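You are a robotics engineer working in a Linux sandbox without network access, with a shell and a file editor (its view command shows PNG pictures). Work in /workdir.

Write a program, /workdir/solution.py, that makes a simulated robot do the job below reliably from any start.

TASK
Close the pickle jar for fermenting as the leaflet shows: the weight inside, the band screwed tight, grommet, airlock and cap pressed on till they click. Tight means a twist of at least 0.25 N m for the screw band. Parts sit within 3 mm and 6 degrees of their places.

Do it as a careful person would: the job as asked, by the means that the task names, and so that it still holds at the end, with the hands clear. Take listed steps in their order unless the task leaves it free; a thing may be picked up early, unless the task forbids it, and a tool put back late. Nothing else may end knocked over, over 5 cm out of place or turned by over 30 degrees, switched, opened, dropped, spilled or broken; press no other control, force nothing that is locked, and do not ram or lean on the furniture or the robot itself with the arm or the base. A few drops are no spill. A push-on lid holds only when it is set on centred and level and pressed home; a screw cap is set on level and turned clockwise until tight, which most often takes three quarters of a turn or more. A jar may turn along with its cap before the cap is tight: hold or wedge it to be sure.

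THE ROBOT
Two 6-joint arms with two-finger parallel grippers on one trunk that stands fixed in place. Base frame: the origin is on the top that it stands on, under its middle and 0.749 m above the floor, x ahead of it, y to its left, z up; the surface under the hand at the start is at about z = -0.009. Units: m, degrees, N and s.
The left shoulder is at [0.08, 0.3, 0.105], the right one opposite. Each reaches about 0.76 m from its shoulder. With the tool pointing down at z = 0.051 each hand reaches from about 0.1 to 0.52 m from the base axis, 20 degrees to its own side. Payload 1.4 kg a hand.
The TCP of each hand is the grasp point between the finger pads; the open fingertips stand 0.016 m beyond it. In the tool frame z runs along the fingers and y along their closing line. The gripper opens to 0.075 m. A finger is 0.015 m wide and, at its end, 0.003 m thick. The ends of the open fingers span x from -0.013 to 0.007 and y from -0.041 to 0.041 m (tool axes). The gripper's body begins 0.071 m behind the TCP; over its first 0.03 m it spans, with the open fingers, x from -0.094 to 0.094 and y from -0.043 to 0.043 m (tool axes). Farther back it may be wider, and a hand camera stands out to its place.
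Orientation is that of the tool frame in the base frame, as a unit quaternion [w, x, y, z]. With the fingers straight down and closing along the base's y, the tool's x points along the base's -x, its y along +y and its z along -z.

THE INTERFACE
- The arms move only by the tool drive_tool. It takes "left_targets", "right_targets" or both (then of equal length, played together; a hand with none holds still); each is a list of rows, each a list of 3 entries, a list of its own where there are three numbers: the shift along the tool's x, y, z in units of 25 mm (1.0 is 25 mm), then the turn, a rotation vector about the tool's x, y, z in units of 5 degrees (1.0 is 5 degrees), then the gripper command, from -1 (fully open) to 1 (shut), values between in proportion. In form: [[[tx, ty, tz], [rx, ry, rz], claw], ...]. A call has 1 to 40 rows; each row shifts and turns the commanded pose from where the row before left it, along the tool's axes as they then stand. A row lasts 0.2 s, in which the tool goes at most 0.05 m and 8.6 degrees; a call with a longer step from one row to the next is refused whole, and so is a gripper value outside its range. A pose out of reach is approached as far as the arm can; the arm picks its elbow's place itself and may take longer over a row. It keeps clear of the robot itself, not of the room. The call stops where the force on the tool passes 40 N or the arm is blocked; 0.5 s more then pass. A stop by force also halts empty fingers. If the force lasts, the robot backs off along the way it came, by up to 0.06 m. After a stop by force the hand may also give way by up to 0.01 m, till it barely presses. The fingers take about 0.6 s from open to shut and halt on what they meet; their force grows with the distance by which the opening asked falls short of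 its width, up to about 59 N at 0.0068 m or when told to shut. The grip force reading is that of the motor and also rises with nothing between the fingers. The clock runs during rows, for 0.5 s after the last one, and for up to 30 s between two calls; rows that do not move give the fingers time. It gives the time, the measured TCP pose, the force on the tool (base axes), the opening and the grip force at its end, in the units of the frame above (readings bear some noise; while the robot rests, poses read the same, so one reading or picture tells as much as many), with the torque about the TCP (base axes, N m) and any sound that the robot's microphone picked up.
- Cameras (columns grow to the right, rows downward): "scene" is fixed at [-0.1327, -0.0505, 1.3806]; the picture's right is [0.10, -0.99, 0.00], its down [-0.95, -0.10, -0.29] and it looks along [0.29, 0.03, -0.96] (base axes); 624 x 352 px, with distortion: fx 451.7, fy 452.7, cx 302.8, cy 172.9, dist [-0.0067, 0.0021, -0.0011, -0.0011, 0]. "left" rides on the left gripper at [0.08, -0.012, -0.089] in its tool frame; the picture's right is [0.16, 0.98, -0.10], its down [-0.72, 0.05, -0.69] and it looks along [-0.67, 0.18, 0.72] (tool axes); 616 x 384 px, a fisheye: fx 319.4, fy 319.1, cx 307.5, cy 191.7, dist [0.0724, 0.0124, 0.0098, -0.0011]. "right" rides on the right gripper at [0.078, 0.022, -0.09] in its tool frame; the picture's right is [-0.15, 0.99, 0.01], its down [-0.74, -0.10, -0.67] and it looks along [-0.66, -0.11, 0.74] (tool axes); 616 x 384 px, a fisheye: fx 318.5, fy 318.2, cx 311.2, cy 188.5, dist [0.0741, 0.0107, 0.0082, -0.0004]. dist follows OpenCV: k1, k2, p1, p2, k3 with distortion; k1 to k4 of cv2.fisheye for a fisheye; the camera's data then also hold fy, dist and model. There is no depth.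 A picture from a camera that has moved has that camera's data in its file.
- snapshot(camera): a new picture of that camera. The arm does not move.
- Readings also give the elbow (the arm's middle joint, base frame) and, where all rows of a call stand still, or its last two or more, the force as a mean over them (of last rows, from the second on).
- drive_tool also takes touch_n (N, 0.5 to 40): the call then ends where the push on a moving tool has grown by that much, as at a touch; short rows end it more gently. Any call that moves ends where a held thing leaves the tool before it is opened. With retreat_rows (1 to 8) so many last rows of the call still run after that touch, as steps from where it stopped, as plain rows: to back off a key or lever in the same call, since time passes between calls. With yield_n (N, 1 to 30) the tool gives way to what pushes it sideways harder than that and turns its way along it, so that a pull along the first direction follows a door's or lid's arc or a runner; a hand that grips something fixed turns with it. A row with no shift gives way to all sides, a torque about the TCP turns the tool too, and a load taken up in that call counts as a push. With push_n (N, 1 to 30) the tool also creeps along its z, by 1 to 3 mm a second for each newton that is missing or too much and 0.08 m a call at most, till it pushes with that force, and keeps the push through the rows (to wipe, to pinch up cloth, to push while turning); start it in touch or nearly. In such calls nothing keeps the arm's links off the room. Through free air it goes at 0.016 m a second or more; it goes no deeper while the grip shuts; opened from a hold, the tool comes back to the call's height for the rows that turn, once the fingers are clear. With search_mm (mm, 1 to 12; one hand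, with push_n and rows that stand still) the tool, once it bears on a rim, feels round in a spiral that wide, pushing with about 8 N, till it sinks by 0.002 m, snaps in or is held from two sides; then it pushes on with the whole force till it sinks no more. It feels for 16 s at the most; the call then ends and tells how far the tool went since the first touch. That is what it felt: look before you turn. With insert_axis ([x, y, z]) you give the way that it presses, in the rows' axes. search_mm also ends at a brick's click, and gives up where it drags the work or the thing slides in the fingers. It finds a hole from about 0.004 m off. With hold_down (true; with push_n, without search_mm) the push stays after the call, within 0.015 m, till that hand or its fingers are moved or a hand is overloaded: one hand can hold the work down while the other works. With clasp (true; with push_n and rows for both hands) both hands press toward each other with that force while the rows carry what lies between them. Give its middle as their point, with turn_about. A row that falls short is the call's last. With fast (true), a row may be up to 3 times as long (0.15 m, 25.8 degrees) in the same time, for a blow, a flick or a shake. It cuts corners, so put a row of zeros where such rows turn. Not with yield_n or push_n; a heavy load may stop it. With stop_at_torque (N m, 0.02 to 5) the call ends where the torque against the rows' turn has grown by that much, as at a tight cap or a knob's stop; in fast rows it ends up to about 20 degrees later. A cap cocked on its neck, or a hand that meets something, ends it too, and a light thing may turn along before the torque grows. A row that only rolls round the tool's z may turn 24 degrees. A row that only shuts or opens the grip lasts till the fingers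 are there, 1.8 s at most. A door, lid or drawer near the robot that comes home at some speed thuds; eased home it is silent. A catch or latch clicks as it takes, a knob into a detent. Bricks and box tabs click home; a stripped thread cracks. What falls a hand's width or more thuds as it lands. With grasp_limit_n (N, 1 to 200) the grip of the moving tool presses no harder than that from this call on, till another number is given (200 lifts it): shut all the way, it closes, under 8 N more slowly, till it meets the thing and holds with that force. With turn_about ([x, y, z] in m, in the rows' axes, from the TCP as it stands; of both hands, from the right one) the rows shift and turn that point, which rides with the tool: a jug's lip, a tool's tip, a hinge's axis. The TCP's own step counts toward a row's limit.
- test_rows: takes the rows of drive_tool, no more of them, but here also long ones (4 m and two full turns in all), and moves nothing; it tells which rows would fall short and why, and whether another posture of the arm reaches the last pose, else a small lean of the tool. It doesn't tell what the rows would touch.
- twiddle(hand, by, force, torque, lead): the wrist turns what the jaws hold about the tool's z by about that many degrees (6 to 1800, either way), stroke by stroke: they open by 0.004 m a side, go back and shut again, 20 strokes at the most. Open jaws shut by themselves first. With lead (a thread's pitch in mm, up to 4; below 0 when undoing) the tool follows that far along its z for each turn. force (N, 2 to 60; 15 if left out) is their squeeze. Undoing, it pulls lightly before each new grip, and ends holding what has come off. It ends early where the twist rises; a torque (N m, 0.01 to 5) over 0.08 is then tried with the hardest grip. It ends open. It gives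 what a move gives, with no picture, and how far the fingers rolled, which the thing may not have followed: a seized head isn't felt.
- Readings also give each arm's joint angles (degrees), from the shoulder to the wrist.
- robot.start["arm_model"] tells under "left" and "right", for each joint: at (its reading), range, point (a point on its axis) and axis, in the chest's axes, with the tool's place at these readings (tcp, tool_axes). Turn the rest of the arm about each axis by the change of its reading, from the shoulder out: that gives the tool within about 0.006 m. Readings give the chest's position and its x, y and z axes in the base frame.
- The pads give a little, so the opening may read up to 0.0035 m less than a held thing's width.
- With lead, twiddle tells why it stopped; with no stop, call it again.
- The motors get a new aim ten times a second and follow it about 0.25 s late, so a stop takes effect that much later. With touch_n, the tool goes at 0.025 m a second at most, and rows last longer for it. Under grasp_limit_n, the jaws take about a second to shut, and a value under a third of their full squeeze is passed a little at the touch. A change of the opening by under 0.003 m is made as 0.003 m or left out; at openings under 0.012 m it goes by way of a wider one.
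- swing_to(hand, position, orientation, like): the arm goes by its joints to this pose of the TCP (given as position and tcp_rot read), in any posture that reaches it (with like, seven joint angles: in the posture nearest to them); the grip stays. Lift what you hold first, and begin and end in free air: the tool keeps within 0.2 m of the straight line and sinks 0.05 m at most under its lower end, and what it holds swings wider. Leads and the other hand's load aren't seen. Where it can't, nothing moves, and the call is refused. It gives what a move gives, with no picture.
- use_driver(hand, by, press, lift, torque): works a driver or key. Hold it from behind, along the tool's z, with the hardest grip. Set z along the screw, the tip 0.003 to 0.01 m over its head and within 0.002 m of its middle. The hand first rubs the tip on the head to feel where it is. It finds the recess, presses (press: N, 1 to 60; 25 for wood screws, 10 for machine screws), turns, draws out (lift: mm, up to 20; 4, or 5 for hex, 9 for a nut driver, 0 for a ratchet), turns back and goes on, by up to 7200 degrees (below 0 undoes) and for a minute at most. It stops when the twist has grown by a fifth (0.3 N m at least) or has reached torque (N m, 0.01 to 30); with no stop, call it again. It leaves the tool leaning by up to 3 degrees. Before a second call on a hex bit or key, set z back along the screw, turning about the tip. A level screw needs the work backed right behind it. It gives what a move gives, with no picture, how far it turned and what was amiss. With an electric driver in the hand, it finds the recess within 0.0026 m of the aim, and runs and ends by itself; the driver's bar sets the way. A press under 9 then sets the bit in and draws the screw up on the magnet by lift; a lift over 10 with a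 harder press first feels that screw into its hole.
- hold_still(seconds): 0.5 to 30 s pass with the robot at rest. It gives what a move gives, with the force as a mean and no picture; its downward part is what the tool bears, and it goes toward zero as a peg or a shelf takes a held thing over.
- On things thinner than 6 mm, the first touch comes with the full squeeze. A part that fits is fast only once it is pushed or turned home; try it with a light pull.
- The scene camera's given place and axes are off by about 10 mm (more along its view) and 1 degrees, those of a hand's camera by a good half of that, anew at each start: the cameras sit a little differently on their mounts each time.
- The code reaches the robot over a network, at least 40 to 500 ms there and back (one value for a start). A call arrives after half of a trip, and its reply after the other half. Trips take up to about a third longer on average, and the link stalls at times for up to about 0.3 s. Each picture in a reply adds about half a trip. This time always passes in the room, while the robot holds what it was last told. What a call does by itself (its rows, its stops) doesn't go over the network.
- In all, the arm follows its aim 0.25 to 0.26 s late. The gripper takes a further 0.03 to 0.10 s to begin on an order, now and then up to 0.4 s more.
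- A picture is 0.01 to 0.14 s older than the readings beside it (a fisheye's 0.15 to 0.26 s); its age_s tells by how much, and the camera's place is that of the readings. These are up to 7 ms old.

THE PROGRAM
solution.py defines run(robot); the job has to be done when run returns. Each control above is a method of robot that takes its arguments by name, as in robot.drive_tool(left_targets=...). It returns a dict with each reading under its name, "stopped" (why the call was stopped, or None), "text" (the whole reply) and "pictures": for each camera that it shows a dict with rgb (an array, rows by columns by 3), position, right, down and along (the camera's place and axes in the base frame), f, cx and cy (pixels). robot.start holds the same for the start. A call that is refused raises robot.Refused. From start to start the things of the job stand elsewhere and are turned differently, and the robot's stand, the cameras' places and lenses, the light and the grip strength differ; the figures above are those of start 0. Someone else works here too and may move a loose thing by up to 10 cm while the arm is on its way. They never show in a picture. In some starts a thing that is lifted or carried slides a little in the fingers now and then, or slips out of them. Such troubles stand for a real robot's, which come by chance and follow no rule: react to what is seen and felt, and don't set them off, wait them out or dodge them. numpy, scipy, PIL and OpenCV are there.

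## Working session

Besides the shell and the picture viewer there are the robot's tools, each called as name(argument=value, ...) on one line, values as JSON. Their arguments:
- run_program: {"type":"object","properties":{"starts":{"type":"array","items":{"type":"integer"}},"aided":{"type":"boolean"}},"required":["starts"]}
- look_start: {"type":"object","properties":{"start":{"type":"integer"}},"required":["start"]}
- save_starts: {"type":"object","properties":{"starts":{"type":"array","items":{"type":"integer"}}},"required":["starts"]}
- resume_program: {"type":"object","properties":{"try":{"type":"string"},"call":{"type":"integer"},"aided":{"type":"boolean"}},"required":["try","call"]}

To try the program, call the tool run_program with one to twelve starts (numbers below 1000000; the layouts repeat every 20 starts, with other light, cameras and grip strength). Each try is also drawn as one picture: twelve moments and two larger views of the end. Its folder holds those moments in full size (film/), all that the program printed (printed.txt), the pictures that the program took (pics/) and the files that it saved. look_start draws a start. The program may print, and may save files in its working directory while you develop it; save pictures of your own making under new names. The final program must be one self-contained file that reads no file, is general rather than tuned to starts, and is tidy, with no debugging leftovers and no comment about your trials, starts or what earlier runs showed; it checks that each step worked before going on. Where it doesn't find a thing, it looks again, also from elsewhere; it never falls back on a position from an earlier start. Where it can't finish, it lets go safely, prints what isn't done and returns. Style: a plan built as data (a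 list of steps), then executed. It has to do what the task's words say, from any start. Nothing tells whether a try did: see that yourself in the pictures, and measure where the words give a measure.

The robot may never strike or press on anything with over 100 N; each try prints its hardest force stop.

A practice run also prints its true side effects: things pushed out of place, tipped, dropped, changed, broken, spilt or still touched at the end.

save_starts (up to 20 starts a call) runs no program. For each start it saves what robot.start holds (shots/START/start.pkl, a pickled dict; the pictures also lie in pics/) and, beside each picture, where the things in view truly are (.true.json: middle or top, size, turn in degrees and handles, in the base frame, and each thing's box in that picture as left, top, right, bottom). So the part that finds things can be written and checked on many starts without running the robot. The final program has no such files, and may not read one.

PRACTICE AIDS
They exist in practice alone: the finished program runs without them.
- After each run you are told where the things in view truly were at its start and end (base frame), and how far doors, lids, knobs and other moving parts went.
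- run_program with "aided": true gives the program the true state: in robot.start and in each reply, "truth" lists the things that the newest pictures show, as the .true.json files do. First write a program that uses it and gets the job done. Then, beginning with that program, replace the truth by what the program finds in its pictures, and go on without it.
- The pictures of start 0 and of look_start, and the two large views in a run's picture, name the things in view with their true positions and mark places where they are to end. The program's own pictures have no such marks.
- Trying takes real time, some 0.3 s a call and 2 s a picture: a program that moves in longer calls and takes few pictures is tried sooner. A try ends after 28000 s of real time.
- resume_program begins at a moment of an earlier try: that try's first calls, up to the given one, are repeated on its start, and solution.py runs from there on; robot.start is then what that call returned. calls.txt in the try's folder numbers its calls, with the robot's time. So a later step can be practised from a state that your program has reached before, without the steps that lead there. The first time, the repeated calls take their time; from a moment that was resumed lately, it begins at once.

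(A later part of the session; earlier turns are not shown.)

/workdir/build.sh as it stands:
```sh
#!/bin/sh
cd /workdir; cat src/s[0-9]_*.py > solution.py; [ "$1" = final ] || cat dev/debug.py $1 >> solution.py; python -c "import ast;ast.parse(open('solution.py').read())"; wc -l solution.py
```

run_program(starts=[400,401,402,403,404,405,406,407,408,409,410,411])

```text
start 400: the program ran to its end; ended at 930 s after 494 calls; force stops 0; side effects: none; picture: runs/035_start400/film.png
truly, at the start (base frame, m): pickle jar middle [0.297, 0.159, 0.068], turned -97.0 degrees; glass weight middle [0.21, 0.342, 0.018], turned 156.0 degrees; sealing ring middle [0.296, 0.003, 0.01], turned 32.0 degrees; vented lid middle [0.429, 0.248, 0.011], turned -178.0 degrees; airlock float middle [0.214, 0.107, 0.021], turned -91.0 degrees; screw band middle [0.329, 0.305, 0.016], turned 35.0 degrees; grommet middle [0.223, -0.087, -0.002], turned 134.0 degrees; airlock middle [0.374, 0.048, 0.04], turned -89.0 degrees; airlock cap middle [0.44, 0.055, 0.012], turned 63.0 degrees; pickling board middle [0.322, 0.167, 0.007], turned -89.0 degrees; pickling leaflet middle [0.607, -0.125, 0.124], turned -87.0 degrees; vinegar cruet middle [0.252, -0.61, 0.063], turned -113.0 degrees; cruet stand middle [0.353, -0.702, 0.006], turned -88.0 degrees
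truly, at the end (base frame, m): pickle jar middle [0.302, 0.16, 0.068], turned -110.0 degrees; vented lid middle [0.302, 0.16, 0.132], turned 152.0 degrees; screw band middle [0.302, 0.16, 0.129], turned 151.0 degrees; airlock middle [0.302, 0.16, 0.161], turned -90.0 degrees; airlock cap middle [0.302, 0.16, 0.187], turned 56.0 degrees; vinegar cruet middle [0.252, -0.61, 0.063], turned -113.0 degrees; cruet stand middle [0.353, -0.702, 0.006], turned -88.0 degrees; pickling board middle [0.322, 0.167, 0.007], turned -89.0 degrees
The jar is closed.

start 401: the program ran to its end; ended at 863 s after 506 calls; force stops 0; side effects: none; picture: runs/035_start401/film.png
truly, at the start (base frame, m): pickle jar middle [0.296, 0.099, 0.07], turned 83.0 degrees; glass weight middle [0.449, 0.319, 0.02], turned -75.0 degrees; sealing ring middle [0.273, 0.254, 0.012], turned 104.0 degrees; vented lid middle [0.386, 0.144, 0.013], turned -142.0 degrees; airlock float middle [0.245, -0.146, 0.008], turned 49.0 degrees; screw band middle [0.251, 0.348, 0.018], turned -170.0 degrees; grommet middle [0.183, -0.078, 0.015], turned 115.0 degrees; airlock middle [0.373, 0.004, 0.042], turned -93.0 degrees; airlock cap middle [0.36, -0.094, 0.014], turned 46.0 degrees; pickling board middle [0.328, 0.127, 0.009], turned -93.0 degrees; pickling leaflet middle [0.584, -0.095, 0.126], turned -93.0 degrees
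truly, at the end (base frame, m): pickle jar middle [0.243, 0.06, 0.07], turned 56.0 degrees; glass weight middle [0.244, 0.058, 0.118], turned -140.0 degrees; vented lid middle [0.244, 0.059, 0.134], turned 167.0 degrees; screw band middle [0.243, 0.06, 0.131], turned -83.0 degrees; grommet middle [0.244, 0.059, 0.139], turned 142.0 degrees; airlock middle [0.244, 0.059, 0.163], turned -77.0 degrees; airlock cap middle [0.244, 0.059, 0.19], turned 71.0 degrees; vinegar cruet middle [0.124, -0.688, 0.065], turned -131.0 degrees; cruet stand middle [0.268, -0.736, 0.008], turned -141.0 degrees; pickling board middle [0.328, 0.126, 0.009], turned -93.0 degrees
The jar is closed.

start 402: the program ran to its end; ended at 1036 s after 509 calls; force stops 0; side effects: none; picture: runs/035_start402/film.png
truly, at the start (base frame, m): pickle jar middle [0.35, 0.045, 0.072], turned 6.0 degrees; glass weight middle [0.412, 0.244, 0.021], turned 5.0 degrees; sealing ring middle [0.275, 0.289, 0.014], turned 98.0 degrees; vented lid middle [0.394, 0.34, -0.001], turned 57.0 degrees; airlock float middle [0.323, -0.047, 0.025], turned 68.0 degrees; screw band middle [0.512, 0.127, 0.017], turned 115.0 degrees; grommet middle [0.304, -0.195, 0.002], turned -116.0 degrees; airlock middle [0.402, -0.065, 0.043], turned -94.0 degrees; airlock cap middle [0.458, -0.111, 0.016], turned 108.0 degrees; pickling leaflet middle [0.615, -0.16, 0.127], turned -94.0 degrees; pickling board middle [0.36, 0.058, 0.011], turned -94.0 degrees; vinegar cruet middle [0.201, -0.684, 0.067], turned -114.0 degrees
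truly, at the end (base frame, m): pickle jar middle [0.273, 0.057, 0.072], turned -18.0 degrees; glass weight middle [0.275, 0.058, 0.119], turned -49.0 degrees; vented lid middle [0.274, 0.057, 0.135], turned -58.0 degrees; screw band middle [0.273, 0.057, 0.133], turned -99.0 degrees; grommet middle [0.274, 0.057, 0.141], turned -138.0 degrees; airlock middle [0.274, 0.057, 0.164], turned -72.0 degrees; vinegar cruet middle [0.201, -0.684, 0.067], turned -114.0 degrees; cruet stand middle [0.292, -0.774, 0.01], turned -94.0 degrees
The jar is closed.

start 403: the program ran to its end; ended at 1014 s after 566 calls; force stops 0; side effects: none; picture: runs/035_start403/film.png
truly, at the start (base frame, m): pickle jar middle [0.212, 0.128, 0.073], turned -126.0 degrees; glass weight middle [0.439, 0.057, 0.022], turned 24.0 degrees; sealing ring middle [0.416, 0.121, 0.015], turned 28.0 degrees; vented lid middle [0.31, -0.096, 0.015], turned -83.0 degrees; airlock float middle [0.409, -0.086, 0.026], turned -55.0 degrees; screw band middle [0.35, 0.158, 0.021], turned -111.0 degrees; grommet middle [0.216, -0.019, 0.018], turned -179.0 degrees; airlock middle [0.347, -0.177, 0.044], turned -95.0 degrees; airlock cap middle [0.29, -0.267, 0.017], turned -90.0 degrees; pickling leaflet middle [0.55, -0.255, 0.128], turned -97.0 degrees; pickling board middle [0.309, -0.053, 0.012], turned -95.0 degrees
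truly, at the end (base frame, m): pickle jar middle [0.289, 0.044, 0.073], turned -128.0 degrees; glass weight middle [0.29, 0.043, 0.12], turned -68.0 degrees; vented lid middle [0.289, 0.044, 0.136], turned -91.0 degrees; airlock float middle [0.289, 0.043, 0.175], turned -31.0 degrees; screw band middle [0.289, 0.044, 0.133], turned -5.0 degrees; grommet middle [0.289, 0.044, 0.142], turned -168.0 degrees; airlock middle [0.289, 0.044, 0.165], turned -60.0 degrees; airlock cap middle [0.289, 0.044, 0.192], turned -18.0 degrees; rack upright middle [0.386, 0.753, 0.068], turned -98.0 degrees; pickling leaflet middle [0.55, -0.255, 0.128], turned -97.0 degrees; vinegar cruet middle [0.093, -0.796, 0.068], turned -98.0 degrees; end cap middle [0.333, 0.775, 0.007], turned -109.0 degrees
The jar is closed.

start 404: the program ran to its end; ended at 961 s after 484 calls; force stops 0; side effects: none; picture: runs/035_start404/film.png
truly, at the start (base frame, m): pickle jar middle [0.153, 0.052, 0.07], turned -140.0 degrees; glass weight middle [0.459, 0.18, 0.005], turned -53.0 degrees; sealing ring middle [0.359, 0.238, -0.003], turned 159.0 degrees; vented lid middle [0.348, -0.089, 0.013], turned -60.0 degrees; airlock float middle [-0.017, -0.112, 0.004], turned 151.0 degrees; screw band middle [0.449, 0.04, 0.018], turned -13.0 degrees; grommet middle [0.266, 0.194, 0.015], turned -57.0 degrees; airlock middle [0.227, -0.15, 0.042], turned -116.0 degrees; airlock cap middle [0.293, -0.198, 0.014], turned -96.0 degrees; pickling leaflet middle [0.358, -0.344, 0.126], turned -126.0 degrees; pickling board middle [0.258, -0.023, 0.009], turned -126.0 degrees
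truly, at the end (base frame, m): pickle jar middle [0.243, 0.02, 0.07], turned -122.0 degrees; vented lid middle [0.242, 0.02, 0.134], turned -73.0 degrees; airlock float middle [0.382, -0.112, 0.003], turned 142.0 degrees; screw band middle [0.243, 0.02, 0.131], turned 144.0 degrees; airlock middle [0.242, 0.02, 0.163], turned -101.0 degrees; airlock cap middle [0.392, -0.004, 0.014], turned -16.0 degrees; pickling leaflet middle [0.358, -0.344, 0.126], turned -126.0 degrees
Setback: the airlock float slipped out of the fingers.
Setback: there is no way to grip the airlock float.
Setback: there is no way to grip the airlock float.
Setback: there is no way to grip the airlock float.
Setback: there is no way to grip the airlock float.
Setback: there is no way to grip the airlock float.
Setback: there is no way to grip the airlock float.
Setback: there is no way to grip the airlock float.
Not done: put the float into the airlock; press the cap on the airlock

start 405: the program ran to its end; ended at 1040 s after 568 calls; force stops 0; side effects: none; picture: runs/035_start405/film.png
truly, at the start (base frame, m): pickle jar middle [0.339, 0.068, 0.072], turned 31.0 degrees; glass weight middle [0.397, 0.242, 0.022], turned 38.0 degrees; sealing ring middle [0.429, 0.14, 0.014], turned -134.0 degrees; vented lid middle [0.208, 0.26, 0.011], turned 62.0 degrees; airlock float middle [0.407, 0.073, 0.025], turned 63.0 degrees; screw band middle [0.209, 0.065, 0.02], turned -166.0 degrees; grommet middle [0.277, -0.1, 0.017], turned 121.0 degrees; airlock middle [0.371, -0.097, 0.044], turned -87.0 degrees; airlock cap middle [0.407, -0.167, 0.016], turned 16.0 degrees; pickling leaflet middle [0.606, -0.124, 0.128], turned -83.0 degrees; pickling board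 middle [0.314, 0.02, 0.011], turned -87.0 degrees
truly, at the end (base frame, m): pickle jar middle [0.308, 0.025, 0.072], turned 7.0 degrees; glass weight middle [0.309, 0.024, 0.12], turned -16.0 degrees; vented lid middle [0.308, 0.025, 0.135], turned 84.0 degrees; screw band middle [0.308, 0.025, 0.133], turned -23.0 degrees; grommet middle [0.308, 0.025, 0.141], turned 144.0 degrees; airlock middle [0.308, 0.025, 0.165], turned -80.0 degrees; airlock cap middle [0.308, 0.025, 0.191], turned 45.0 degrees; vinegar cruet middle [0.27, -0.75, 0.067], turned -104.0 degrees; cruet stand middle [0.379, -0.761, 0.01], turned -86.0 degrees
The jar is closed.

start 406: the program ran to its end; ended at 979 s after 559 calls; force stops 0; side effects: none; picture: runs/035_start406/film.png
truly, at the start (base frame, m): pickle jar middle [0.4, 0.05, 0.075], turned 164.0 degrees; glass weight middle [0.099, -0.143, 0.024], turned -144.0 degrees; sealing ring middle [0.189, -0.071, 0.017], turned -111.0 degrees; vented lid middle [0.268, 0.043, 0.017], turned 165.0 degrees; airlock float middle [0.196, 0.119, 0.028], turned -134.0 degrees; screw band middle [0.132, 0.073, 0.02], turned -66.0 degrees; grommet middle [0.295, -0.029, 0.02], turned 76.0 degrees; airlock middle [0.24, -0.128, 0.046], turned 89.0 degrees; airlock cap middle [0.287, -0.151, 0.019], turned -118.0 degrees; pickling leaflet middle [0.379, -0.306, 0.13], turned -125.0 degrees; pickling board middle [0.261, 0.0, 0.014], turned -122.0 degrees
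truly, at the end (base frame, m): pickle jar middle [0.381, 0.11, 0.075], turned 159.0 degrees; vented lid middle [0.381, 0.111, 0.138], turned -126.0 degrees; screw band middle [0.381, 0.11, 0.136], turned -119.0 degrees; grommet middle [0.381, 0.111, 0.144], turned 96.0 degrees; airlock middle [0.381, 0.111, 0.167], turned 126.0 degrees; airlock cap middle [0.381, 0.111, 0.194], turned -96.0 degrees; pickling leaflet middle [0.379, -0.306, 0.13], turned -125.0 degrees
The jar is closed.

start 407: the program ran to its end; ended at 1099 s after 559 calls; force stops 0; side effects: none; picture: runs/035_start407/film.png
truly, at the start (base frame, m): pickle jar middle [0.394, 0.193, 0.069], turned -67.0 degrees; glass weight middle [0.137, 0.14, 0.013], turned -36.0 degrees; sealing ring middle [0.318, 0.394, -0.004], turned -134.0 degrees; vented lid middle [0.154, 0.321, 0.012], turned -82.0 degrees; airlock float middle [0.234, -0.104, 0.022], turned -50.0 degrees; screw band middle [0.185, 0.247, 0.017], turned 24.0 degrees; grommet middle [0.321, 0.165, 0.014], turned -147.0 degrees; airlock middle [0.346, 0.004, 0.041], turned -87.0 degrees; airlock cap middle [0.372, -0.123, 0.008], turned -7.0 degrees; pickling board middle [0.289, 0.121, 0.008], turned -87.0 degrees; pickling leaflet middle [0.562, -0.097, 0.125], turned -86.0 degrees; vinegar cruet middle [0.207, -0.66, 0.064], turned -87.0 degrees; cruet stand middle [0.326, -0.713, 0.007], turned -87.0 degrees
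truly, at the end (base frame, m): pickle jar middle [0.235, 0.043, 0.069], turned -108.0 degrees; glass weight middle [0.236, 0.044, 0.117], turned -170.0 degrees; vented lid middle [0.235, 0.043, 0.133], turned -114.0 degrees; screw band middle [0.235, 0.043, 0.13], turned 157.0 degrees; grommet middle [0.235, 0.043, 0.138], turned 166.0 degrees; airlock middle [0.235, 0.043, 0.162], turned -158.0 degrees; airlock cap middle [0.235, 0.043, 0.188], turned 114.0 degrees; vinegar cruet middle [0.207, -0.66, 0.064], turned -87.0 degrees; cruet stand middle [0.326, -0.713, 0.007], turned -87.0 degrees; pickling board middle [0.289, 0.122, 0.008], turned -87.0 degrees
Setback: there is no way to grip the airlock cap.
The jar is closed.

start 408: the program ran to its end; ended at 982 s after 513 calls; force stops 0; side effects: none; picture: runs/035_start408/film.png
truly, at the start (base frame, m): pickle jar middle [0.3, -0.174, 0.07], turned -52.0 degrees; glass weight middle [0.466, 0.162, 0.02], turned -67.0 degrees; sealing ring middle [0.358, 0.24, 0.012], turned 13.0 degrees; vented lid middle [0.411, 0.002, 0.013], turned -54.0 degrees; airlock float middle [0.304, -0.085, 0.023], turned -92.0 degrees; screw band middle [0.262, 0.01, 0.018], turned 33.0 degrees; grommet middle [0.28, 0.064, 0.015], turned -178.0 degrees; airlock middle [0.418, -0.059, 0.042], turned -59.0 degrees; airlock cap middle [0.42, -0.111, 0.014], turned 171.0 degrees; pickling board middle [0.347, 0.05, 0.009], turned -80.0 degrees; pickling leaflet middle [0.638, -0.091, 0.126], turned -81.0 degrees; vinegar cruet middle [0.342, -0.693, 0.065], turned -30.0 degrees
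truly, at the end (base frame, m): pickle jar middle [0.259, 0.181, 0.07], turned -15.0 degrees; glass weight middle [0.259, 0.181, 0.118], turned -93.0 degrees; vented lid middle [0.259, 0.181, 0.134], turned -27.0 degrees; screw band middle [0.259, 0.181, 0.131], turned -142.0 degrees; grommet middle [0.259, 0.181, 0.139], turned -158.0 degrees; airlock middle [0.259, 0.181, 0.163], turned -46.0 degrees; airlock cap middle [0.259, 0.181, 0.19], turned -162.0 degrees; vinegar cruet middle [0.342, -0.693, 0.065], turned -30.0 degrees
The jar is closed.

start 409: the program ran to its end; ended at 891 s after 513 calls; force stops 0; side effects: none; picture: runs/035_start409/film.png
truly, at the start (base frame, m): pickle jar middle [0.172, 0.171, 0.073], turned 172.0 degrees; glass weight middle [0.372, -0.01, 0.022], turned -153.0 degrees; sealing ring middle [0.232, -0.158, 0.015], turned 113.0 degrees; vented lid middle [0.193, -0.032, 0.015], turned -134.0 degrees; airlock float middle [0.245, -0.324, 0.011], turned -70.0 degrees; screw band middle [0.326, 0.233, 0.014], turned -114.0 degrees; grommet middle [0.438, 0.072, 0.018], turned 143.0 degrees; airlock middle [0.383, -0.149, 0.044], turned -85.0 degrees; airlock cap middle [0.392, -0.267, 0.017], turned 109.0 degrees; pickling leaflet middle [0.597, -0.243, 0.128], turned -89.0 degrees; pickling board middle [0.323, -0.033, 0.012], turned -85.0 degrees
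truly, at the end (base frame, m): pickle jar middle [0.271, 0.076, 0.073], turned 167.0 degrees; glass weight middle [0.271, 0.074, 0.12], turned 140.0 degrees; vented lid middle [0.271, 0.075, 0.136], turned -103.0 degrees; airlock float middle [0.27, 0.076, 0.175], turned 96.0 degrees; screw band middle [0.271, 0.076, 0.134], turned 18.0 degrees; grommet middle [0.271, 0.075, 0.142], turned 126.0 degrees; airlock middle [0.271, 0.075, 0.165], turned -46.0 degrees; airlock cap middle [0.271, 0.075, 0.192], turned 162.0 degrees; vinegar cruet middle [0.245, -0.801, 0.068], turned -104.0 degrees
The jar is closed.

start 410: the program ran to its end; ended at 1049 s after 533 calls; force stops 0; side effects: none; picture: runs/035_start410/film.png
truly, at the start (base frame, m): pickle jar middle [0.229, 0.039, 0.077], turned -13.0 degrees; glass weight middle [0.195, 0.319, 0.018], turned 12.0 degrees; sealing ring middle [0.167, 0.169, 0.019], turned -63.0 degrees; vented lid middle [0.288, 0.297, 0.019], turned -67.0 degrees; airlock float middle [0.241, -0.154, 0.03], turned -134.0 degrees; screw band middle [0.361, 0.054, 0.025], turned 83.0 degrees; grommet middle [0.179, -0.047, 0.022], turned -86.0 degrees; airlock middle [0.339, -0.053, 0.048], turned -93.0 degrees; airlock cap middle [0.281, -0.202, 0.006], turned -70.0 degrees; pickling leaflet middle [0.549, -0.145, 0.133], turned -87.0 degrees; pickling board middle [0.281, 0.064, 0.016], turned -86.0 degrees
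truly, at the end (base frame, m): pickle jar middle [0.233, 0.039, 0.077], turned -31.0 degrees; glass weight middle [0.234, 0.038, 0.124], turned -123.0 degrees; vented lid middle [0.233, 0.038, 0.14], turned -144.0 degrees; airlock float middle [0.233, 0.038, 0.179], turned -106.0 degrees; screw band middle [0.233, 0.039, 0.138], turned -133.0 degrees; grommet middle [0.233, 0.038, 0.146], turned -52.0 degrees; airlock middle [0.233, 0.038, 0.169], turned -136.0 degrees; airlock cap middle [0.233, 0.038, 0.196], turned -103.0 degrees; vinegar cruet middle [0.181, -0.749, 0.072], turned -44.0 degrees; cruet stand middle [0.318, -0.781, 0.015], turned -87.0 degrees
The jar is closed.

start 411: the program ran to its end; ended at 918 s after 529 calls; force stops 0; side effects: none; picture: runs/035_start411/film.png
truly, at the start (base frame, m): pickle jar middle [0.226, -0.187, 0.067], turned 154.0 degrees; glass weight middle [0.143, 0.023, 0.025], turned 96.0 degrees; sealing ring middle [0.392, 0.309, 0.017], turned -86.0 degrees; vented lid middle [0.374, 0.095, 0.018], turned 106.0 degrees; airlock float middle [0.217, 0.22, 0.028], turned 119.0 degrees; screw band middle [0.379, 0.228, 0.023], turned 97.0 degrees; grommet middle [0.226, -0.03, 0.02], turned 70.0 degrees; airlock middle [0.317, -0.023, 0.047], turned -91.0 degrees; airlock cap middle [0.357, -0.069, 0.019], turned 103.0 degrees; pickling leaflet middle [0.525, -0.111, 0.131], turned -93.0 degrees; pickling board middle [0.268, 0.098, 0.014], turned -91.0 degrees
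truly, at the end (base frame, m): pickle jar middle [0.246, 0.108, 0.075], turned -117.0 degrees; vented lid middle [0.246, 0.107, 0.139], turned 16.0 degrees; screw band middle [0.246, 0.108, 0.136], turned -141.0 degrees; grommet middle [0.246, 0.107, 0.144], turned 80.0 degrees; airlock middle [0.246, 0.107, 0.168], turned -107.0 degrees; airlock cap middle [0.246, 0.107, 0.194], turned 102.0 degrees; vinegar cruet middle [0.034, -0.639, 0.07], turned -48.0 degrees; cruet stand middle [0.204, -0.695, 0.013], turned -112.0 degrees; cruet leaflet middle [0.469, -0.779, 0.131], turned -93.0 degrees
The jar is closed.
```

View /workdir/runs/035_start404/film.png

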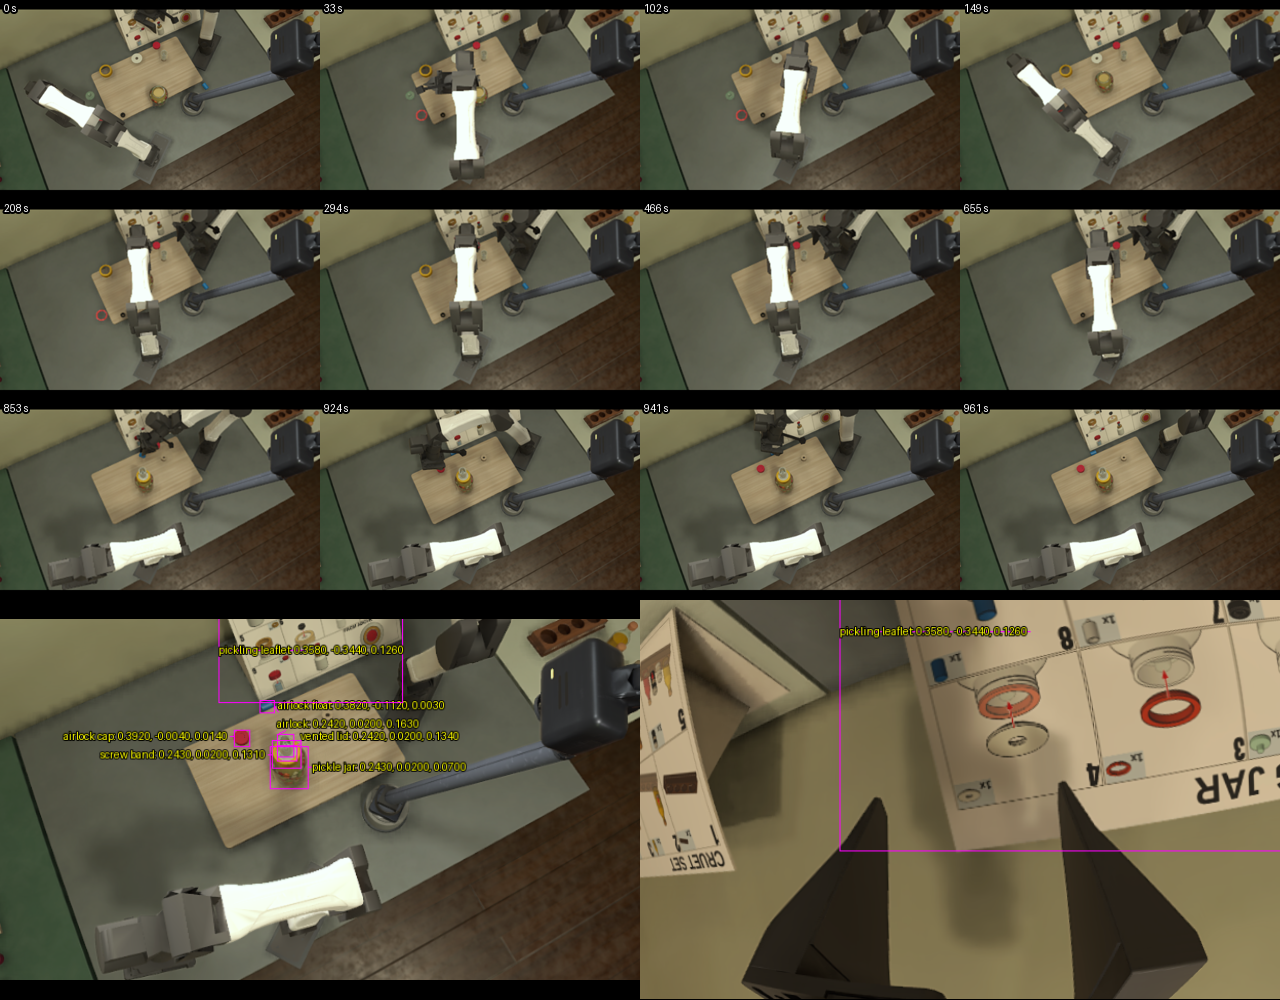

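```bash
cd /workdir/runs/035_start404; ls; ls pics | tail -60 | grep png | tr '\n' ' '; tail -90 calls.txt | cut -c1-160; cat printed.txt | tail -20
```

```text
calls.txt
film
film.png
pics
printed.txt
solution.py
424_right.png 428_right.png 431_right.png 444_right.png 456_right.png 466_right.png 478_scene.png 479_left.png 480_right.png 483_right.png 498_right.png 513_scene.png 514_left.png 515_right.png 517_right.png 518_scene.png 519_left.png 520_right.png 521_scene.png 522_left.png 523_right.png 524_scene.png 525_left.png 526_right.png 527_scene.png 528_left.png 529_right.png 530_scene.png 531_left.png 532_right.png 395 792.1 s drive_tool
396 793.5 s drive_tool
397 795.0 s drive_tool
398 795.3 s snapshot
399 797.0 s drive_tool
400 798.4 s drive_tool
401 799.8 s drive_tool
402 801.2 s drive_tool
403 802.6 s drive_tool
404 804.0 s drive_tool
405 805.5 s drive_tool
406 807.8 s drive_tool
407 809.6 s drive_tool
408 820.5 s drive_tool
409 820.8 s snapshot
410 823.1 s drive_tool
411 824.5 s drive_tool
412 826.1 s drive_tool
413 827.5 s drive_tool
414 828.9 s drive_tool
415 831.5 s drive_tool
416 832.7 s drive_tool
417 834.7 s drive_tool
418 836.3 s drive_tool
419 836.6 s snapshot
420 849.7 s drive_tool
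421 851.3 s drive_tool
422 852.7 s drive_tool
423 854.1 s drive_tool
424 855.5 s drive_tool
425 856.8 s drive_tool
426 858.2 s drive_tool
427 859.7 s drive_tool
428 861.5 s drive_tool
429 863.1 s drive_tool
430 863.4 s snapshot
431 863.9 s snapshot
432 864.3 s snapshot
433 869.7 s swing_to
434 873.9 s drive_tool
435 874.2 s snapshot
436 877.2 s drive_tool
437 878.6 s drive_tool
438 880.0 s drive_tool
439 881.4 s drive_tool
440 882.7 s drive_tool
441 884.3 s drive_tool
442 885.7 s drive_tool
443 887.0 s drive_tool
444 888.7 s drive_tool
445 890.1 s drive_tool
446 892.7 s drive_tool
447 893.9 s drive_tool
448 895.6 s drive_tool
449 897.2 s drive_tool
450 897.5 s snapshot
451 904.5 s drive_tool
452 906.1 s drive_tool
453 907.5 s drive_tool
454 908.9 s drive_tool
455 910.3 s drive_tool
456 911.7 s drive_tool
457 913.1 s drive_tool
458 914.5 s drive_tool
459 915.9 s drive_tool
460 917.3 s drive_tool
461 918.7 s drive_tool
462 920.5 s drive_tool
463 922.3 s drive_tool
464 923.6 s snapshot
465 924.1 s snapshot
466 924.5 s snapshot
467 929.6 s drive_tool
468 930.0 s snapshot
469 931.7 s snapshot
470 932.2 s snapshot
471 932.6 s snapshot
472 936.5 s snapshot
473 936.9 s snapshot
474 937.4 s snapshot
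475 940.9 s snapshot
476 941.4 s snapshot
477 941.9 s snapshot
478 945.6 s snapshot
479 946.1 s snapshot
480 946.5 s snapshot
481 950.3 s snapshot
482 950.8 s snapshot
483 951.2 s snapshot
484 960.5 s drive_tool
Setback: the airlock float slipped out of the fingers.
Setback: there is no way to grip the airlock float.
Setback: there is no way to grip the airlock float.
Setback: there is no way to grip the airlock float.
Setback: there is no way to grip the airlock float.
Setback: there is no way to grip the airlock float.
Setback: there is no way to grip the airlock float.
Setback: there is no way to grip the airlock float.
Not done: put the float into the airlock; press the cap on the airlock
```

```bash
cd /workdir; ./build.sh; for d in runs/0[23]*_start*; do s=${d##*start}; if [ $((s%20)) = 4 ]; then echo "$d: $(grep -a -h "Setback\|Not done\|is closed" $d/printed.txt | grep -v INJ | cut -c1-70 | tr '\n' '|')"; fi; done; cat dev/debug.py
```

```text
2349 solution.py
runs/020_start44: 457 Setback: there is no way to set the airlock cap down.|457 Setback: there is no way to set the airlock cap down.|457 Setback: there is no way to set the airlock cap down.|457 Setback: there is no way to set the airlock cap down.|457 Setback: there is no way to set the airlock cap down.|457 Not done: put the float into the airlock; press the cap on the air|
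runs/022_start44: 417 Setback: there is no way to grip the airlock float.|443 Setback: there is no way to grip the airlock float.|480 Setback: the hand does not come to rest where it should.|522 Setback: the pictures do not agree on how the airlock float lies.|535 Setback: the pictures do not agree on how the airlock float lies.|548 Setback: the pictures do not agree on how the airlock float lies.|561 Setback: the pictures do not agree on how the airlock float lies.|574 Setback: the pictures do not agree on how the airlock float lies.|576 Not done: put the float into the airlock; press the cap on the air|
runs/024_start84: 412 Setback: there is no way to grip the airlock float.|559 The jar is closed.|
runs/029_start204: Setback: there is no way to grip the airlock float.|The jar is closed.|
runs/030_start204: 414 Setback: there is no way to grip the airlock float.|528 Setback: there is no good grip on the airlock float.|628 Setback: there is no good grip on the airlock float.|685 Setback: the hand does not come to rest where it should.|818 The jar is closed.|
runs/031_start224: 414 Setback: there is no way to grip the airlock float.|568 The jar is closed.|
runs/031_start244: 536 The jar is closed.|
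runs/034_start284: 476 Setback: the airlock float slipped out of the fingers.|496 Setback: there is no free way for the arm.|496 Setback: there is no free way for the arm.|496 Setback: there is no free way for the arm.|496 Setback: there is no free way for the arm.|496 Setback: there is no free way for the arm.|496 Setback: there is no free way for the arm.|514 Not done: put the float into the airlock; press the cap on the air|
runs/035_start404: Setback: the airlock float slipped out of the fingers.|Setback: there is no way to grip the airlock float.|Setback: there is no way to grip the airlock float.|Setback: there is no way to grip the airlock float.|Setback: there is no way to grip the airlock float.|Setback: there is no way to grip the airlock float.|Setback: there is no way to grip the airlock float.|Setback: there is no way to grip the airlock float.|Not done: put the float into the airlock; press the cap on the airlock|


# ================= development instrumentation
import pickle as _pk, traceback as _tb, time as _tm, sys as _sys
_N = {'jar': 'pickle jar'}
class _D: log = []; rec = []; truth = {}; n = 0; crops = []; depth = 0; job = None; t = 0; last = {}
def _L(*a): _D.log.append(f'{_D.n:4d} ' + ' ' * _D.depth + ' '.join(str(x) for x in a))
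def _f(v, k=1e3, d=1): return '(' + ' '.join(f'{x * k:.{d}f}' for x in np.ravel(v)) + ')'
def _rel(part):
    if part is None: return ""
    t, j = _D.truth.get(_N.get(part.name, part.name)), _D.truth.get('pickle jar')
    if not t or not j: return ''
    if part is JAR or norm(np.array(t['centre'][:2]) - j['centre'][:2]) > .04: return f"T{_f(t['centre'], d=0)} t{t['tilt']}"
    return f"T{_f(np.r_[np.array(t['centre'][:2]) - j['centre'][:2], t['centre'][2] - t['size'][2] / 2 - j['foot_top_z'][0] - part.seat], d=0)} t{t['tilt']}" + (f" y{t['yaw']:.0f}/{j['yaw']:.0f}" if part is BAND else '') + (f" JT{j['tilt']}" if j['tilt'] else '')
class _Robot:
    def __init__(self, r):
        self.r, self.start, self.Refused = r, r.start, r.Refused; self.keep('start', {}, r.start)
    def keep(self, name, kw, res):
        _D.truth.update({t['name']: t for t in res.get('truth', [])}); _D.t = res.get('time_s', _D.t); _D.last = res
        _D.rec.append((name, kw, {k: ({c: {a: b for a, b in p.items() if a != 'rgb'} for c, p in v.items()} if k == 'pictures' else v) for k, v in res.items() if k != 'text'}))
    def __getattr__(self, name):
        def call(**kw):
            _D.n += 1
            if _D.n > _MAXCALLS: raise KeyboardInterrupt('call budget')
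            try: res = getattr(self.r, name)(**kw)
            except self.Refused as e: _L('REFUSED', name, e); _D.rec.append((name, kw, str(e))); raise
            self.keep(name, kw, res)
            extra = {k: v for k, v in res.items() if not (k.startswith(('left_', 'right_', 'chest')) or 'allow' in k or 'so far' in k or k.startswith('stopped in') or k in ('text', 'truth', 'pictures', 'time_s', 'taken')) and v}
            if extra: _L('!', name, extra)
            return {k: v for k, v in res.items() if k != 'truth'}
        return call
def _crop(view, shape, pose, label, size=220):
    P = shape.edges(view, pose)[0]
    if not len(P): return
    U = view.project(P); u = (U.max(0) + U.min(0)) / 2; k = size / (np.ptp(U, axis=0).max() + 24)
    M = np.array([[-k, 0, size / 2 + k * u[0]], [0, -k, size / 2 + k * u[1]]])
    im = cv2.warpAffine(view.image, M, (size, size), flags=cv2.INTER_CUBIC)
    im = (255 * (im / max(np.percentile(im, 99.5), 1)).clip(0, 1) ** 0.7).astype(np.uint8)
    for p, c in zip(U @ M[:, :2].T + M[:, 2], sample(view.clear, U)):
        if c > .5: cv2.circle(im, tuple((p * 16).astype(int)), 6, (0, 0, 255), -1, cv2.LINE_AA, 4)
    for col, w in (((0, 0, 0), 3), ((0, 255, 0), 1)): cv2.putText(im, f'{_D.n} {label} {pose.support:.2f}', (2, 12), 0, .42, col, w)
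    _D.crops.append((_D.n, label, cv2.imencode('.jpg', im[..., ::-1])[1]))
def _safe(f, *a, **k):
    try: return f(*a, **k)
    except Exception as e: return f'DEBUG ERROR {e!r}'
def _wrap(owner, name, before=None, after=None):
    ns = globals()
    if not (name in ns if owner is None else hasattr(owner, name)): return
    f = ns[name] if owner is None else getattr(owner, name)
    def g(*a, **k):
        if before: _L(_safe(before, *a, **k))
        _D.depth += bool(before); caller = _sys._getframe(1).f_code.co_name
        try: r = f(*a, **k)
        finally: _D.depth -= bool(before)
        _D.caller = caller
        if after:
            m = _safe(after, r, *a, **k)
            if m: _L(m)
        return r
    if owner is None: ns[name] = g
    else: setattr(owner, name, g)
def _tilt(p): return f'{angle_between(p.axis, UP) / DEG:.1f}'
def _drive(r, a, aims, **k):
    part = a.load or getattr(_D, 'part', None); mine = ''
    w = _D.job.world
    if a.load and w and JAR in w.poses and a.load is not JAR and norm((a.held.place - w.poses[JAR].place) * FLAT) < .04:
        mine = f'me{_f(a.held.at(part.shape.middle) - w.poses[JAR].at(part.seat + part.shape.middle))} t{_tilt(a.held)}'
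    return f"{a.side[0]} n{len(aims)} {_f(a.tool.place, d=0)} e{_f(a.reading.place - a.aim.place)} F{_f(a.force, 1, 0)} Mz{a.moment[2]:.2f} w{a.width * 1e3:.1f} {mine} {_rel(part) if part else ''}"
_wrap(Arm, 'drive', None, _drive)
def _sight(r, view, shape, guesses, reach, tilt, pivot):
    side = [a.side[0] for a in _D.job.arms if a.model is view.source]
    _crop(view, shape, r, f'{_D.caller[:9]} {side[0] if side else "s"}')
    return f'sight {_D.caller} {side} r{shape.radius * 1e3:.0f} s{r.support:.2f} d{_f(r.at(pivot) - guesses[0].at(pivot))} ax{_f(r.axis[:2], 1 / DEG)} sd{_f(np.sqrt(np.diag(r.doubt)[:3]))}'
_wrap(None, 'sight', None, _sight)
def _match(r, w, views, part, *a):
    if len(views) == 1: _crop(views[0], w.shape(part), r, 'match')
_wrap(World, 'match', None, _match)
_wrap(World, 'note', None, lambda r, w, part, pose, *a: f'note {part.name} {r} s{pose.support:.2f} {_f(pose.at(part.shape.middle), d=0)} t{_tilt(pose)} {_rel(part)}')
_wrap(Job, 'choose_grip', None, lambda r, j, arm, part, *a, **k: _D.caller == 'grasp' and f'grip {arm.side} cost {r[0]:.1f} q{_f(arm.model.joints(r[1]), 1 / DEG, 0)} pitch {angle_between(r[1].axis, -j.world.poses[part].axis) / DEG:.0f}')
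for _n in ('sight_seat', 'sight_gap'): _wrap(Job, _n, None, lambda r, j, arm, *a: f'SEAT {arm.load.name} {"own" if a else "side"} ' + (f'mid{_f(arm.held.at(arm.load.shape.middle) - r[0][0] - (arm.load.seat + arm.load.shape.middle - j.world.seat_shape().height) * UP)}' if r else 'none') + f' t{_tilt(arm.held)} {_rel(arm.load)}')
_wrap(Job, 'check_hold', None, lambda r, j, arm, *a, **k: f'hold {arm.load.name} {_f(arm.hold.at(arm.load.grip.height) - PINCH)} ax{_f(arm.hold.axis[:2], 1 / DEG)}')
_wrap(Job, 'watch', None, lambda r, j, arm, point, **k: f'watch {arm.side} {r} q{_f(arm.joints, 1 / DEG, 0)} d{norm(arm.model.camera_on(arm.tool).place - point):.2f}')
_wrap(Arm, 'lower', lambda arm, t, *a, **k: f'lower {a}', lambda r, arm, *a, **k: f'LOWERED {r * 1e3:.1f} {_rel(arm.load)}')
_wrap(None, 'blend', None, lambda r, e: f'blend {_f(r)} of ' + ' '.join(_f(v) for v, _ in e) if _D.caller == 'inspect' and norm(e[0][0]) > 0 else None)
for _n in ('take', 'find', 'let_go', 'set_down', 'present', 'twist', 'recover', 'push_home', 'rearrange', 'press_again'): _wrap(Job, _n, lambda *a, _n=_n, **k: _n)
for _n in ('inspect', 'glimpse'): _wrap(Job, _n, lambda j, p: 'inspect', lambda r, j, p: f'INSPECT {p.name} {r} ' + (f'me{_f(j.world.poses[p].at(p.shape.middle) - j.world.poses[JAR].at(p.seat + p.shape.middle))} t{_tilt(j.world.poses[p])} ' if p in j.world.poses else '') + _rel(p))
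_wrap(Part, 'likeness', None, lambda r, p, v, pose: f'like {r:.2f}' if _D.caller in ('inspect', 'glimpse') else None)
_wrap(Job, 'present', None, lambda arm, j, s: f'PRESENTED {s.part.name} {arm.side[0]} p{angle_between(arm.tool.axis, -UP) / DEG:.0f} me{_f(arm.held.at(s.part.shape.middle) - j.world.poses[JAR].at(s.part.seat + s.part.shape.middle))} {_rel(s.part)}')
_wrap(Job, 'weigh_height', None, lambda r, j, p, h, d: f'weigh {h * 1e3:.1f} -> {_f(j.world.poses[p].place)}')
def _step(job, step): _D.job = job; _D.part = step.part; return f'=== {step.words} t={_D.t}'
_wrap(None, 'carry_out', _step)
_wrap(Job, 'survey', lambda j, s: setattr(_D, 'job', j) or 'survey')
def _P(p): return p and (p.place, p.axes)
def _look(r, j, arm=None):
    w = j.world
    _D.looks.append(dict(n=_D.n, side=arm.side if arm else 'scene', cam=(r.eye, r.axes), caller=_D.caller, truth=dict(_D.truth), pic=len(_D.looks) + 1,
        arms={a.side: dict(reading=_P(a.reading), width=a.width, load=a.load and a.load.name, hold=_P(a.hold), errors=a.model.errors, cast=a.model.cast, mount=_P(a.model.mount)) for a in j.arms},
        scene=(j.scene_camera.errors, j.scene_camera.cast),
        world=w and dict(board=_P(w.board), leaflet=_P(w.leaflet), poses={p.name: _P(x) for p, x in w.poses.items()}, fitted=[p.name for p in w.fitted])))
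_D.looks = []
_wrap(Job, 'look', None, _look)
_print, _run = print, run
def print(*a): _L('PRINT', *a); _print(_D.n, *a)
_MAXCALLS = 1100
def run(robot):
    t0 = _tm.process_time()
    try: _run(_Robot(robot))
    except BaseException: _L(_tb.format_exc()[-600:]); _print(_tb.format_exc()[-300:])
    finally:
        _L('END', f't={_D.t} cpu={_tm.process_time() - t0:.0f}', *[f'{p.name.split()[-1][:4]}:{_rel(p)[1:]}' for p in PARTS])
        open('log.txt', 'w').write('\n'.join(_D.log)); _pk.dump(_D.rec, open('rec.pkl', 'wb')); _pk.dump(_D.looks, open('looks.pkl', 'wb')); _pk.dump(_D.crops, open('crops.pkl', 'wb'))
```

run_program(starts=[404,304,324,344], aided=true)

```text
start 404: the program ran to its end; ended at 1233 s after 638 calls; force stops 0; side effects: none; picture: runs/036_start404/film.png
truly, at the start (base frame, m): pickle jar middle [0.153, 0.052, 0.07], turned -140.0 degrees; glass weight middle [0.459, 0.18, 0.005], turned -53.0 degrees; sealing ring middle [0.359, 0.238, -0.003], turned 159.0 degrees; vented lid middle [0.348, -0.089, 0.013], turned -60.0 degrees; airlock float middle [-0.017, -0.112, 0.004], turned 151.0 degrees; screw band middle [0.449, 0.04, 0.018], turned -13.0 degrees; grommet middle [0.266, 0.194, 0.015], turned -57.0 degrees; airlock middle [0.227, -0.15, 0.042], turned -116.0 degrees; airlock cap middle [0.293, -0.198, 0.014], turned -96.0 degrees; pickling leaflet middle [0.358, -0.344, 0.126], turned -126.0 degrees; pickling board middle [0.258, -0.023, 0.009], turned -126.0 degrees
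truly, at the end (base frame, m): pickle jar middle [0.234, 0.013, 0.07], turned -125.0 degrees; glass weight middle [0.236, 0.012, 0.118], turned -89.0 degrees; vented lid middle [0.234, 0.012, 0.134], turned -32.0 degrees; screw band middle [0.234, 0.013, 0.131], turned 134.0 degrees; grommet middle [0.234, 0.012, 0.139], turned -84.0 degrees; airlock middle [0.234, 0.012, 0.163], turned -100.0 degrees; airlock cap middle [0.234, 0.012, 0.189], turned -8.0 degrees; pickling leaflet middle [0.358, -0.344, 0.126], turned -126.0 degrees
204 Setback: the vented lid is not in its place.
219 Setback: the vented lid slipped out of the fingers.
236 Setback: the fingers did not close on the vented lid.
252 Setback: the fingers did not close on the vented lid.
638 The jar is closed.

start 304: the program ran to its end; ended at 1123 s after 598 calls; force stops 0; side effects: none; picture: runs/036_start304/film.png
truly, at the start (base frame, m): pickle jar middle [0.153, 0.052, 0.07], turned -140.0 degrees; glass weight middle [0.459, 0.18, 0.005], turned -53.0 degrees; sealing ring middle [0.359, 0.238, -0.003], turned 159.0 degrees; vented lid middle [0.348, -0.089, 0.013], turned -60.0 degrees; airlock float middle [-0.017, -0.112, 0.004], turned 151.0 degrees; screw band middle [0.449, 0.04, 0.018], turned -13.0 degrees; grommet middle [0.266, 0.194, 0.015], turned -57.0 degrees; airlock middle [0.227, -0.15, 0.042], turned -116.0 degrees; airlock cap middle [0.293, -0.198, 0.014], turned -96.0 degrees; pickling leaflet middle [0.358, -0.344, 0.126], turned -126.0 degrees; pickling board middle [0.258, -0.023, 0.009], turned -126.0 degrees
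truly, at the end (base frame, m): pickle jar middle [0.242, 0.021, 0.07], turned -127.0 degrees; glass weight middle [0.243, 0.02, 0.118], turned -94.0 degrees; vented lid middle [0.242, 0.02, 0.134], turned -58.0 degrees; screw band middle [0.242, 0.021, 0.131], turned 138.0 degrees; grommet middle [0.242, 0.02, 0.139], turned -77.0 degrees; airlock middle [0.242, 0.02, 0.163], turned -100.0 degrees; airlock cap middle [0.242, 0.02, 0.189], turned -20.0 degrees; pickling leaflet middle [0.358, -0.344, 0.126], turned -126.0 degrees
424 Setback: there is no way to grip the airlock float.
598 The jar is closed.

start 324: the program ran to its end; ended at 1323 s after 726 calls; force stops 0; side effects: none; picture: runs/036_start324/film.png
truly, at the start (base frame, m): pickle jar middle [0.153, 0.052, 0.07], turned -140.0 degrees; glass weight middle [0.459, 0.18, 0.005], turned -53.0 degrees; sealing ring middle [0.359, 0.238, -0.003], turned 159.0 degrees; vented lid middle [0.348, -0.089, 0.013], turned -60.0 degrees; airlock float middle [-0.017, -0.112, 0.004], turned 151.0 degrees; screw band middle [0.449, 0.04, 0.018], turned -13.0 degrees; grommet middle [0.266, 0.194, 0.015], turned -57.0 degrees; airlock middle [0.227, -0.15, 0.042], turned -116.0 degrees; airlock cap middle [0.293, -0.198, 0.014], turned -96.0 degrees; pickling leaflet middle [0.358, -0.344, 0.126], turned -126.0 degrees; pickling board middle [0.258, -0.023, 0.009], turned -126.0 degrees
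truly, at the end (base frame, m): pickle jar middle [0.249, 0.021, 0.07], turned -136.0 degrees; glass weight middle [0.25, 0.02, 0.118], turned -102.0 degrees; vented lid middle [0.249, 0.021, 0.134], turned -22.0 degrees; screw band middle [0.249, 0.021, 0.131], turned 128.0 degrees; grommet middle [0.249, 0.021, 0.139], turned -82.0 degrees; airlock middle [0.249, 0.021, 0.163], turned -93.0 degrees; airlock cap middle [0.249, 0.021, 0.189], turned -20.0 degrees; pickling leaflet middle [0.358, -0.344, 0.126], turned -126.0 degrees
80 Setback: the glass weight is nowhere to be seen.
111 Setback: the glass weight is nowhere to be seen.
140 Setback: the glass weight is nowhere to be seen.
169 Setback: the glass weight is nowhere to be seen.
198 Setback: the glass weight is nowhere to be seen.
229 Setback: the glass weight is nowhere to be seen.
726 The jar is closed.

start 344: the program ran to its end; ended at 918 s after 441 calls; force stops 0; side effects: none; picture: runs/036_start344/film.png
truly, at the start (base frame, m): pickle jar middle [0.153, 0.052, 0.07], turned -140.0 degrees; glass weight middle [0.459, 0.18, 0.005], turned -53.0 degrees; sealing ring middle [0.359, 0.238, -0.003], turned 159.0 degrees; vented lid middle [0.348, -0.089, 0.013], turned -60.0 degrees; airlock float middle [-0.018, -0.113, 0.004], turned 61.0 degrees; screw band middle [0.449, 0.04, 0.018], turned -13.0 degrees; grommet middle [0.266, 0.194, 0.015], turned -57.0 degrees; airlock middle [0.227, -0.15, 0.042], turned -116.0 degrees; airlock cap middle [0.293, -0.198, 0.014], turned -96.0 degrees; pickling leaflet middle [0.358, -0.344, 0.126], turned -126.0 degrees; pickling board middle [0.258, -0.023, 0.009], turned -126.0 degrees
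truly, at the end (base frame, m): 
251 Setback: the band is not where it was.
255 Setback: the screw band is not where it was.
302 Setback: there is no way to grip the screw band.
307 Setback: there is no way to grip the screw band.
312 Setback: there is no way to grip the screw band.
347 Setback: there is no way to stand the screw band up.
413 Setback: there is no way to stand the screw band up.
439 Setback: there is no way to stand the screw band up.
441 Not done: screw the band tight; press the grommet into the lid; press the airlock into the grommet; put the float into the airlock; press the cap on the airlock
```

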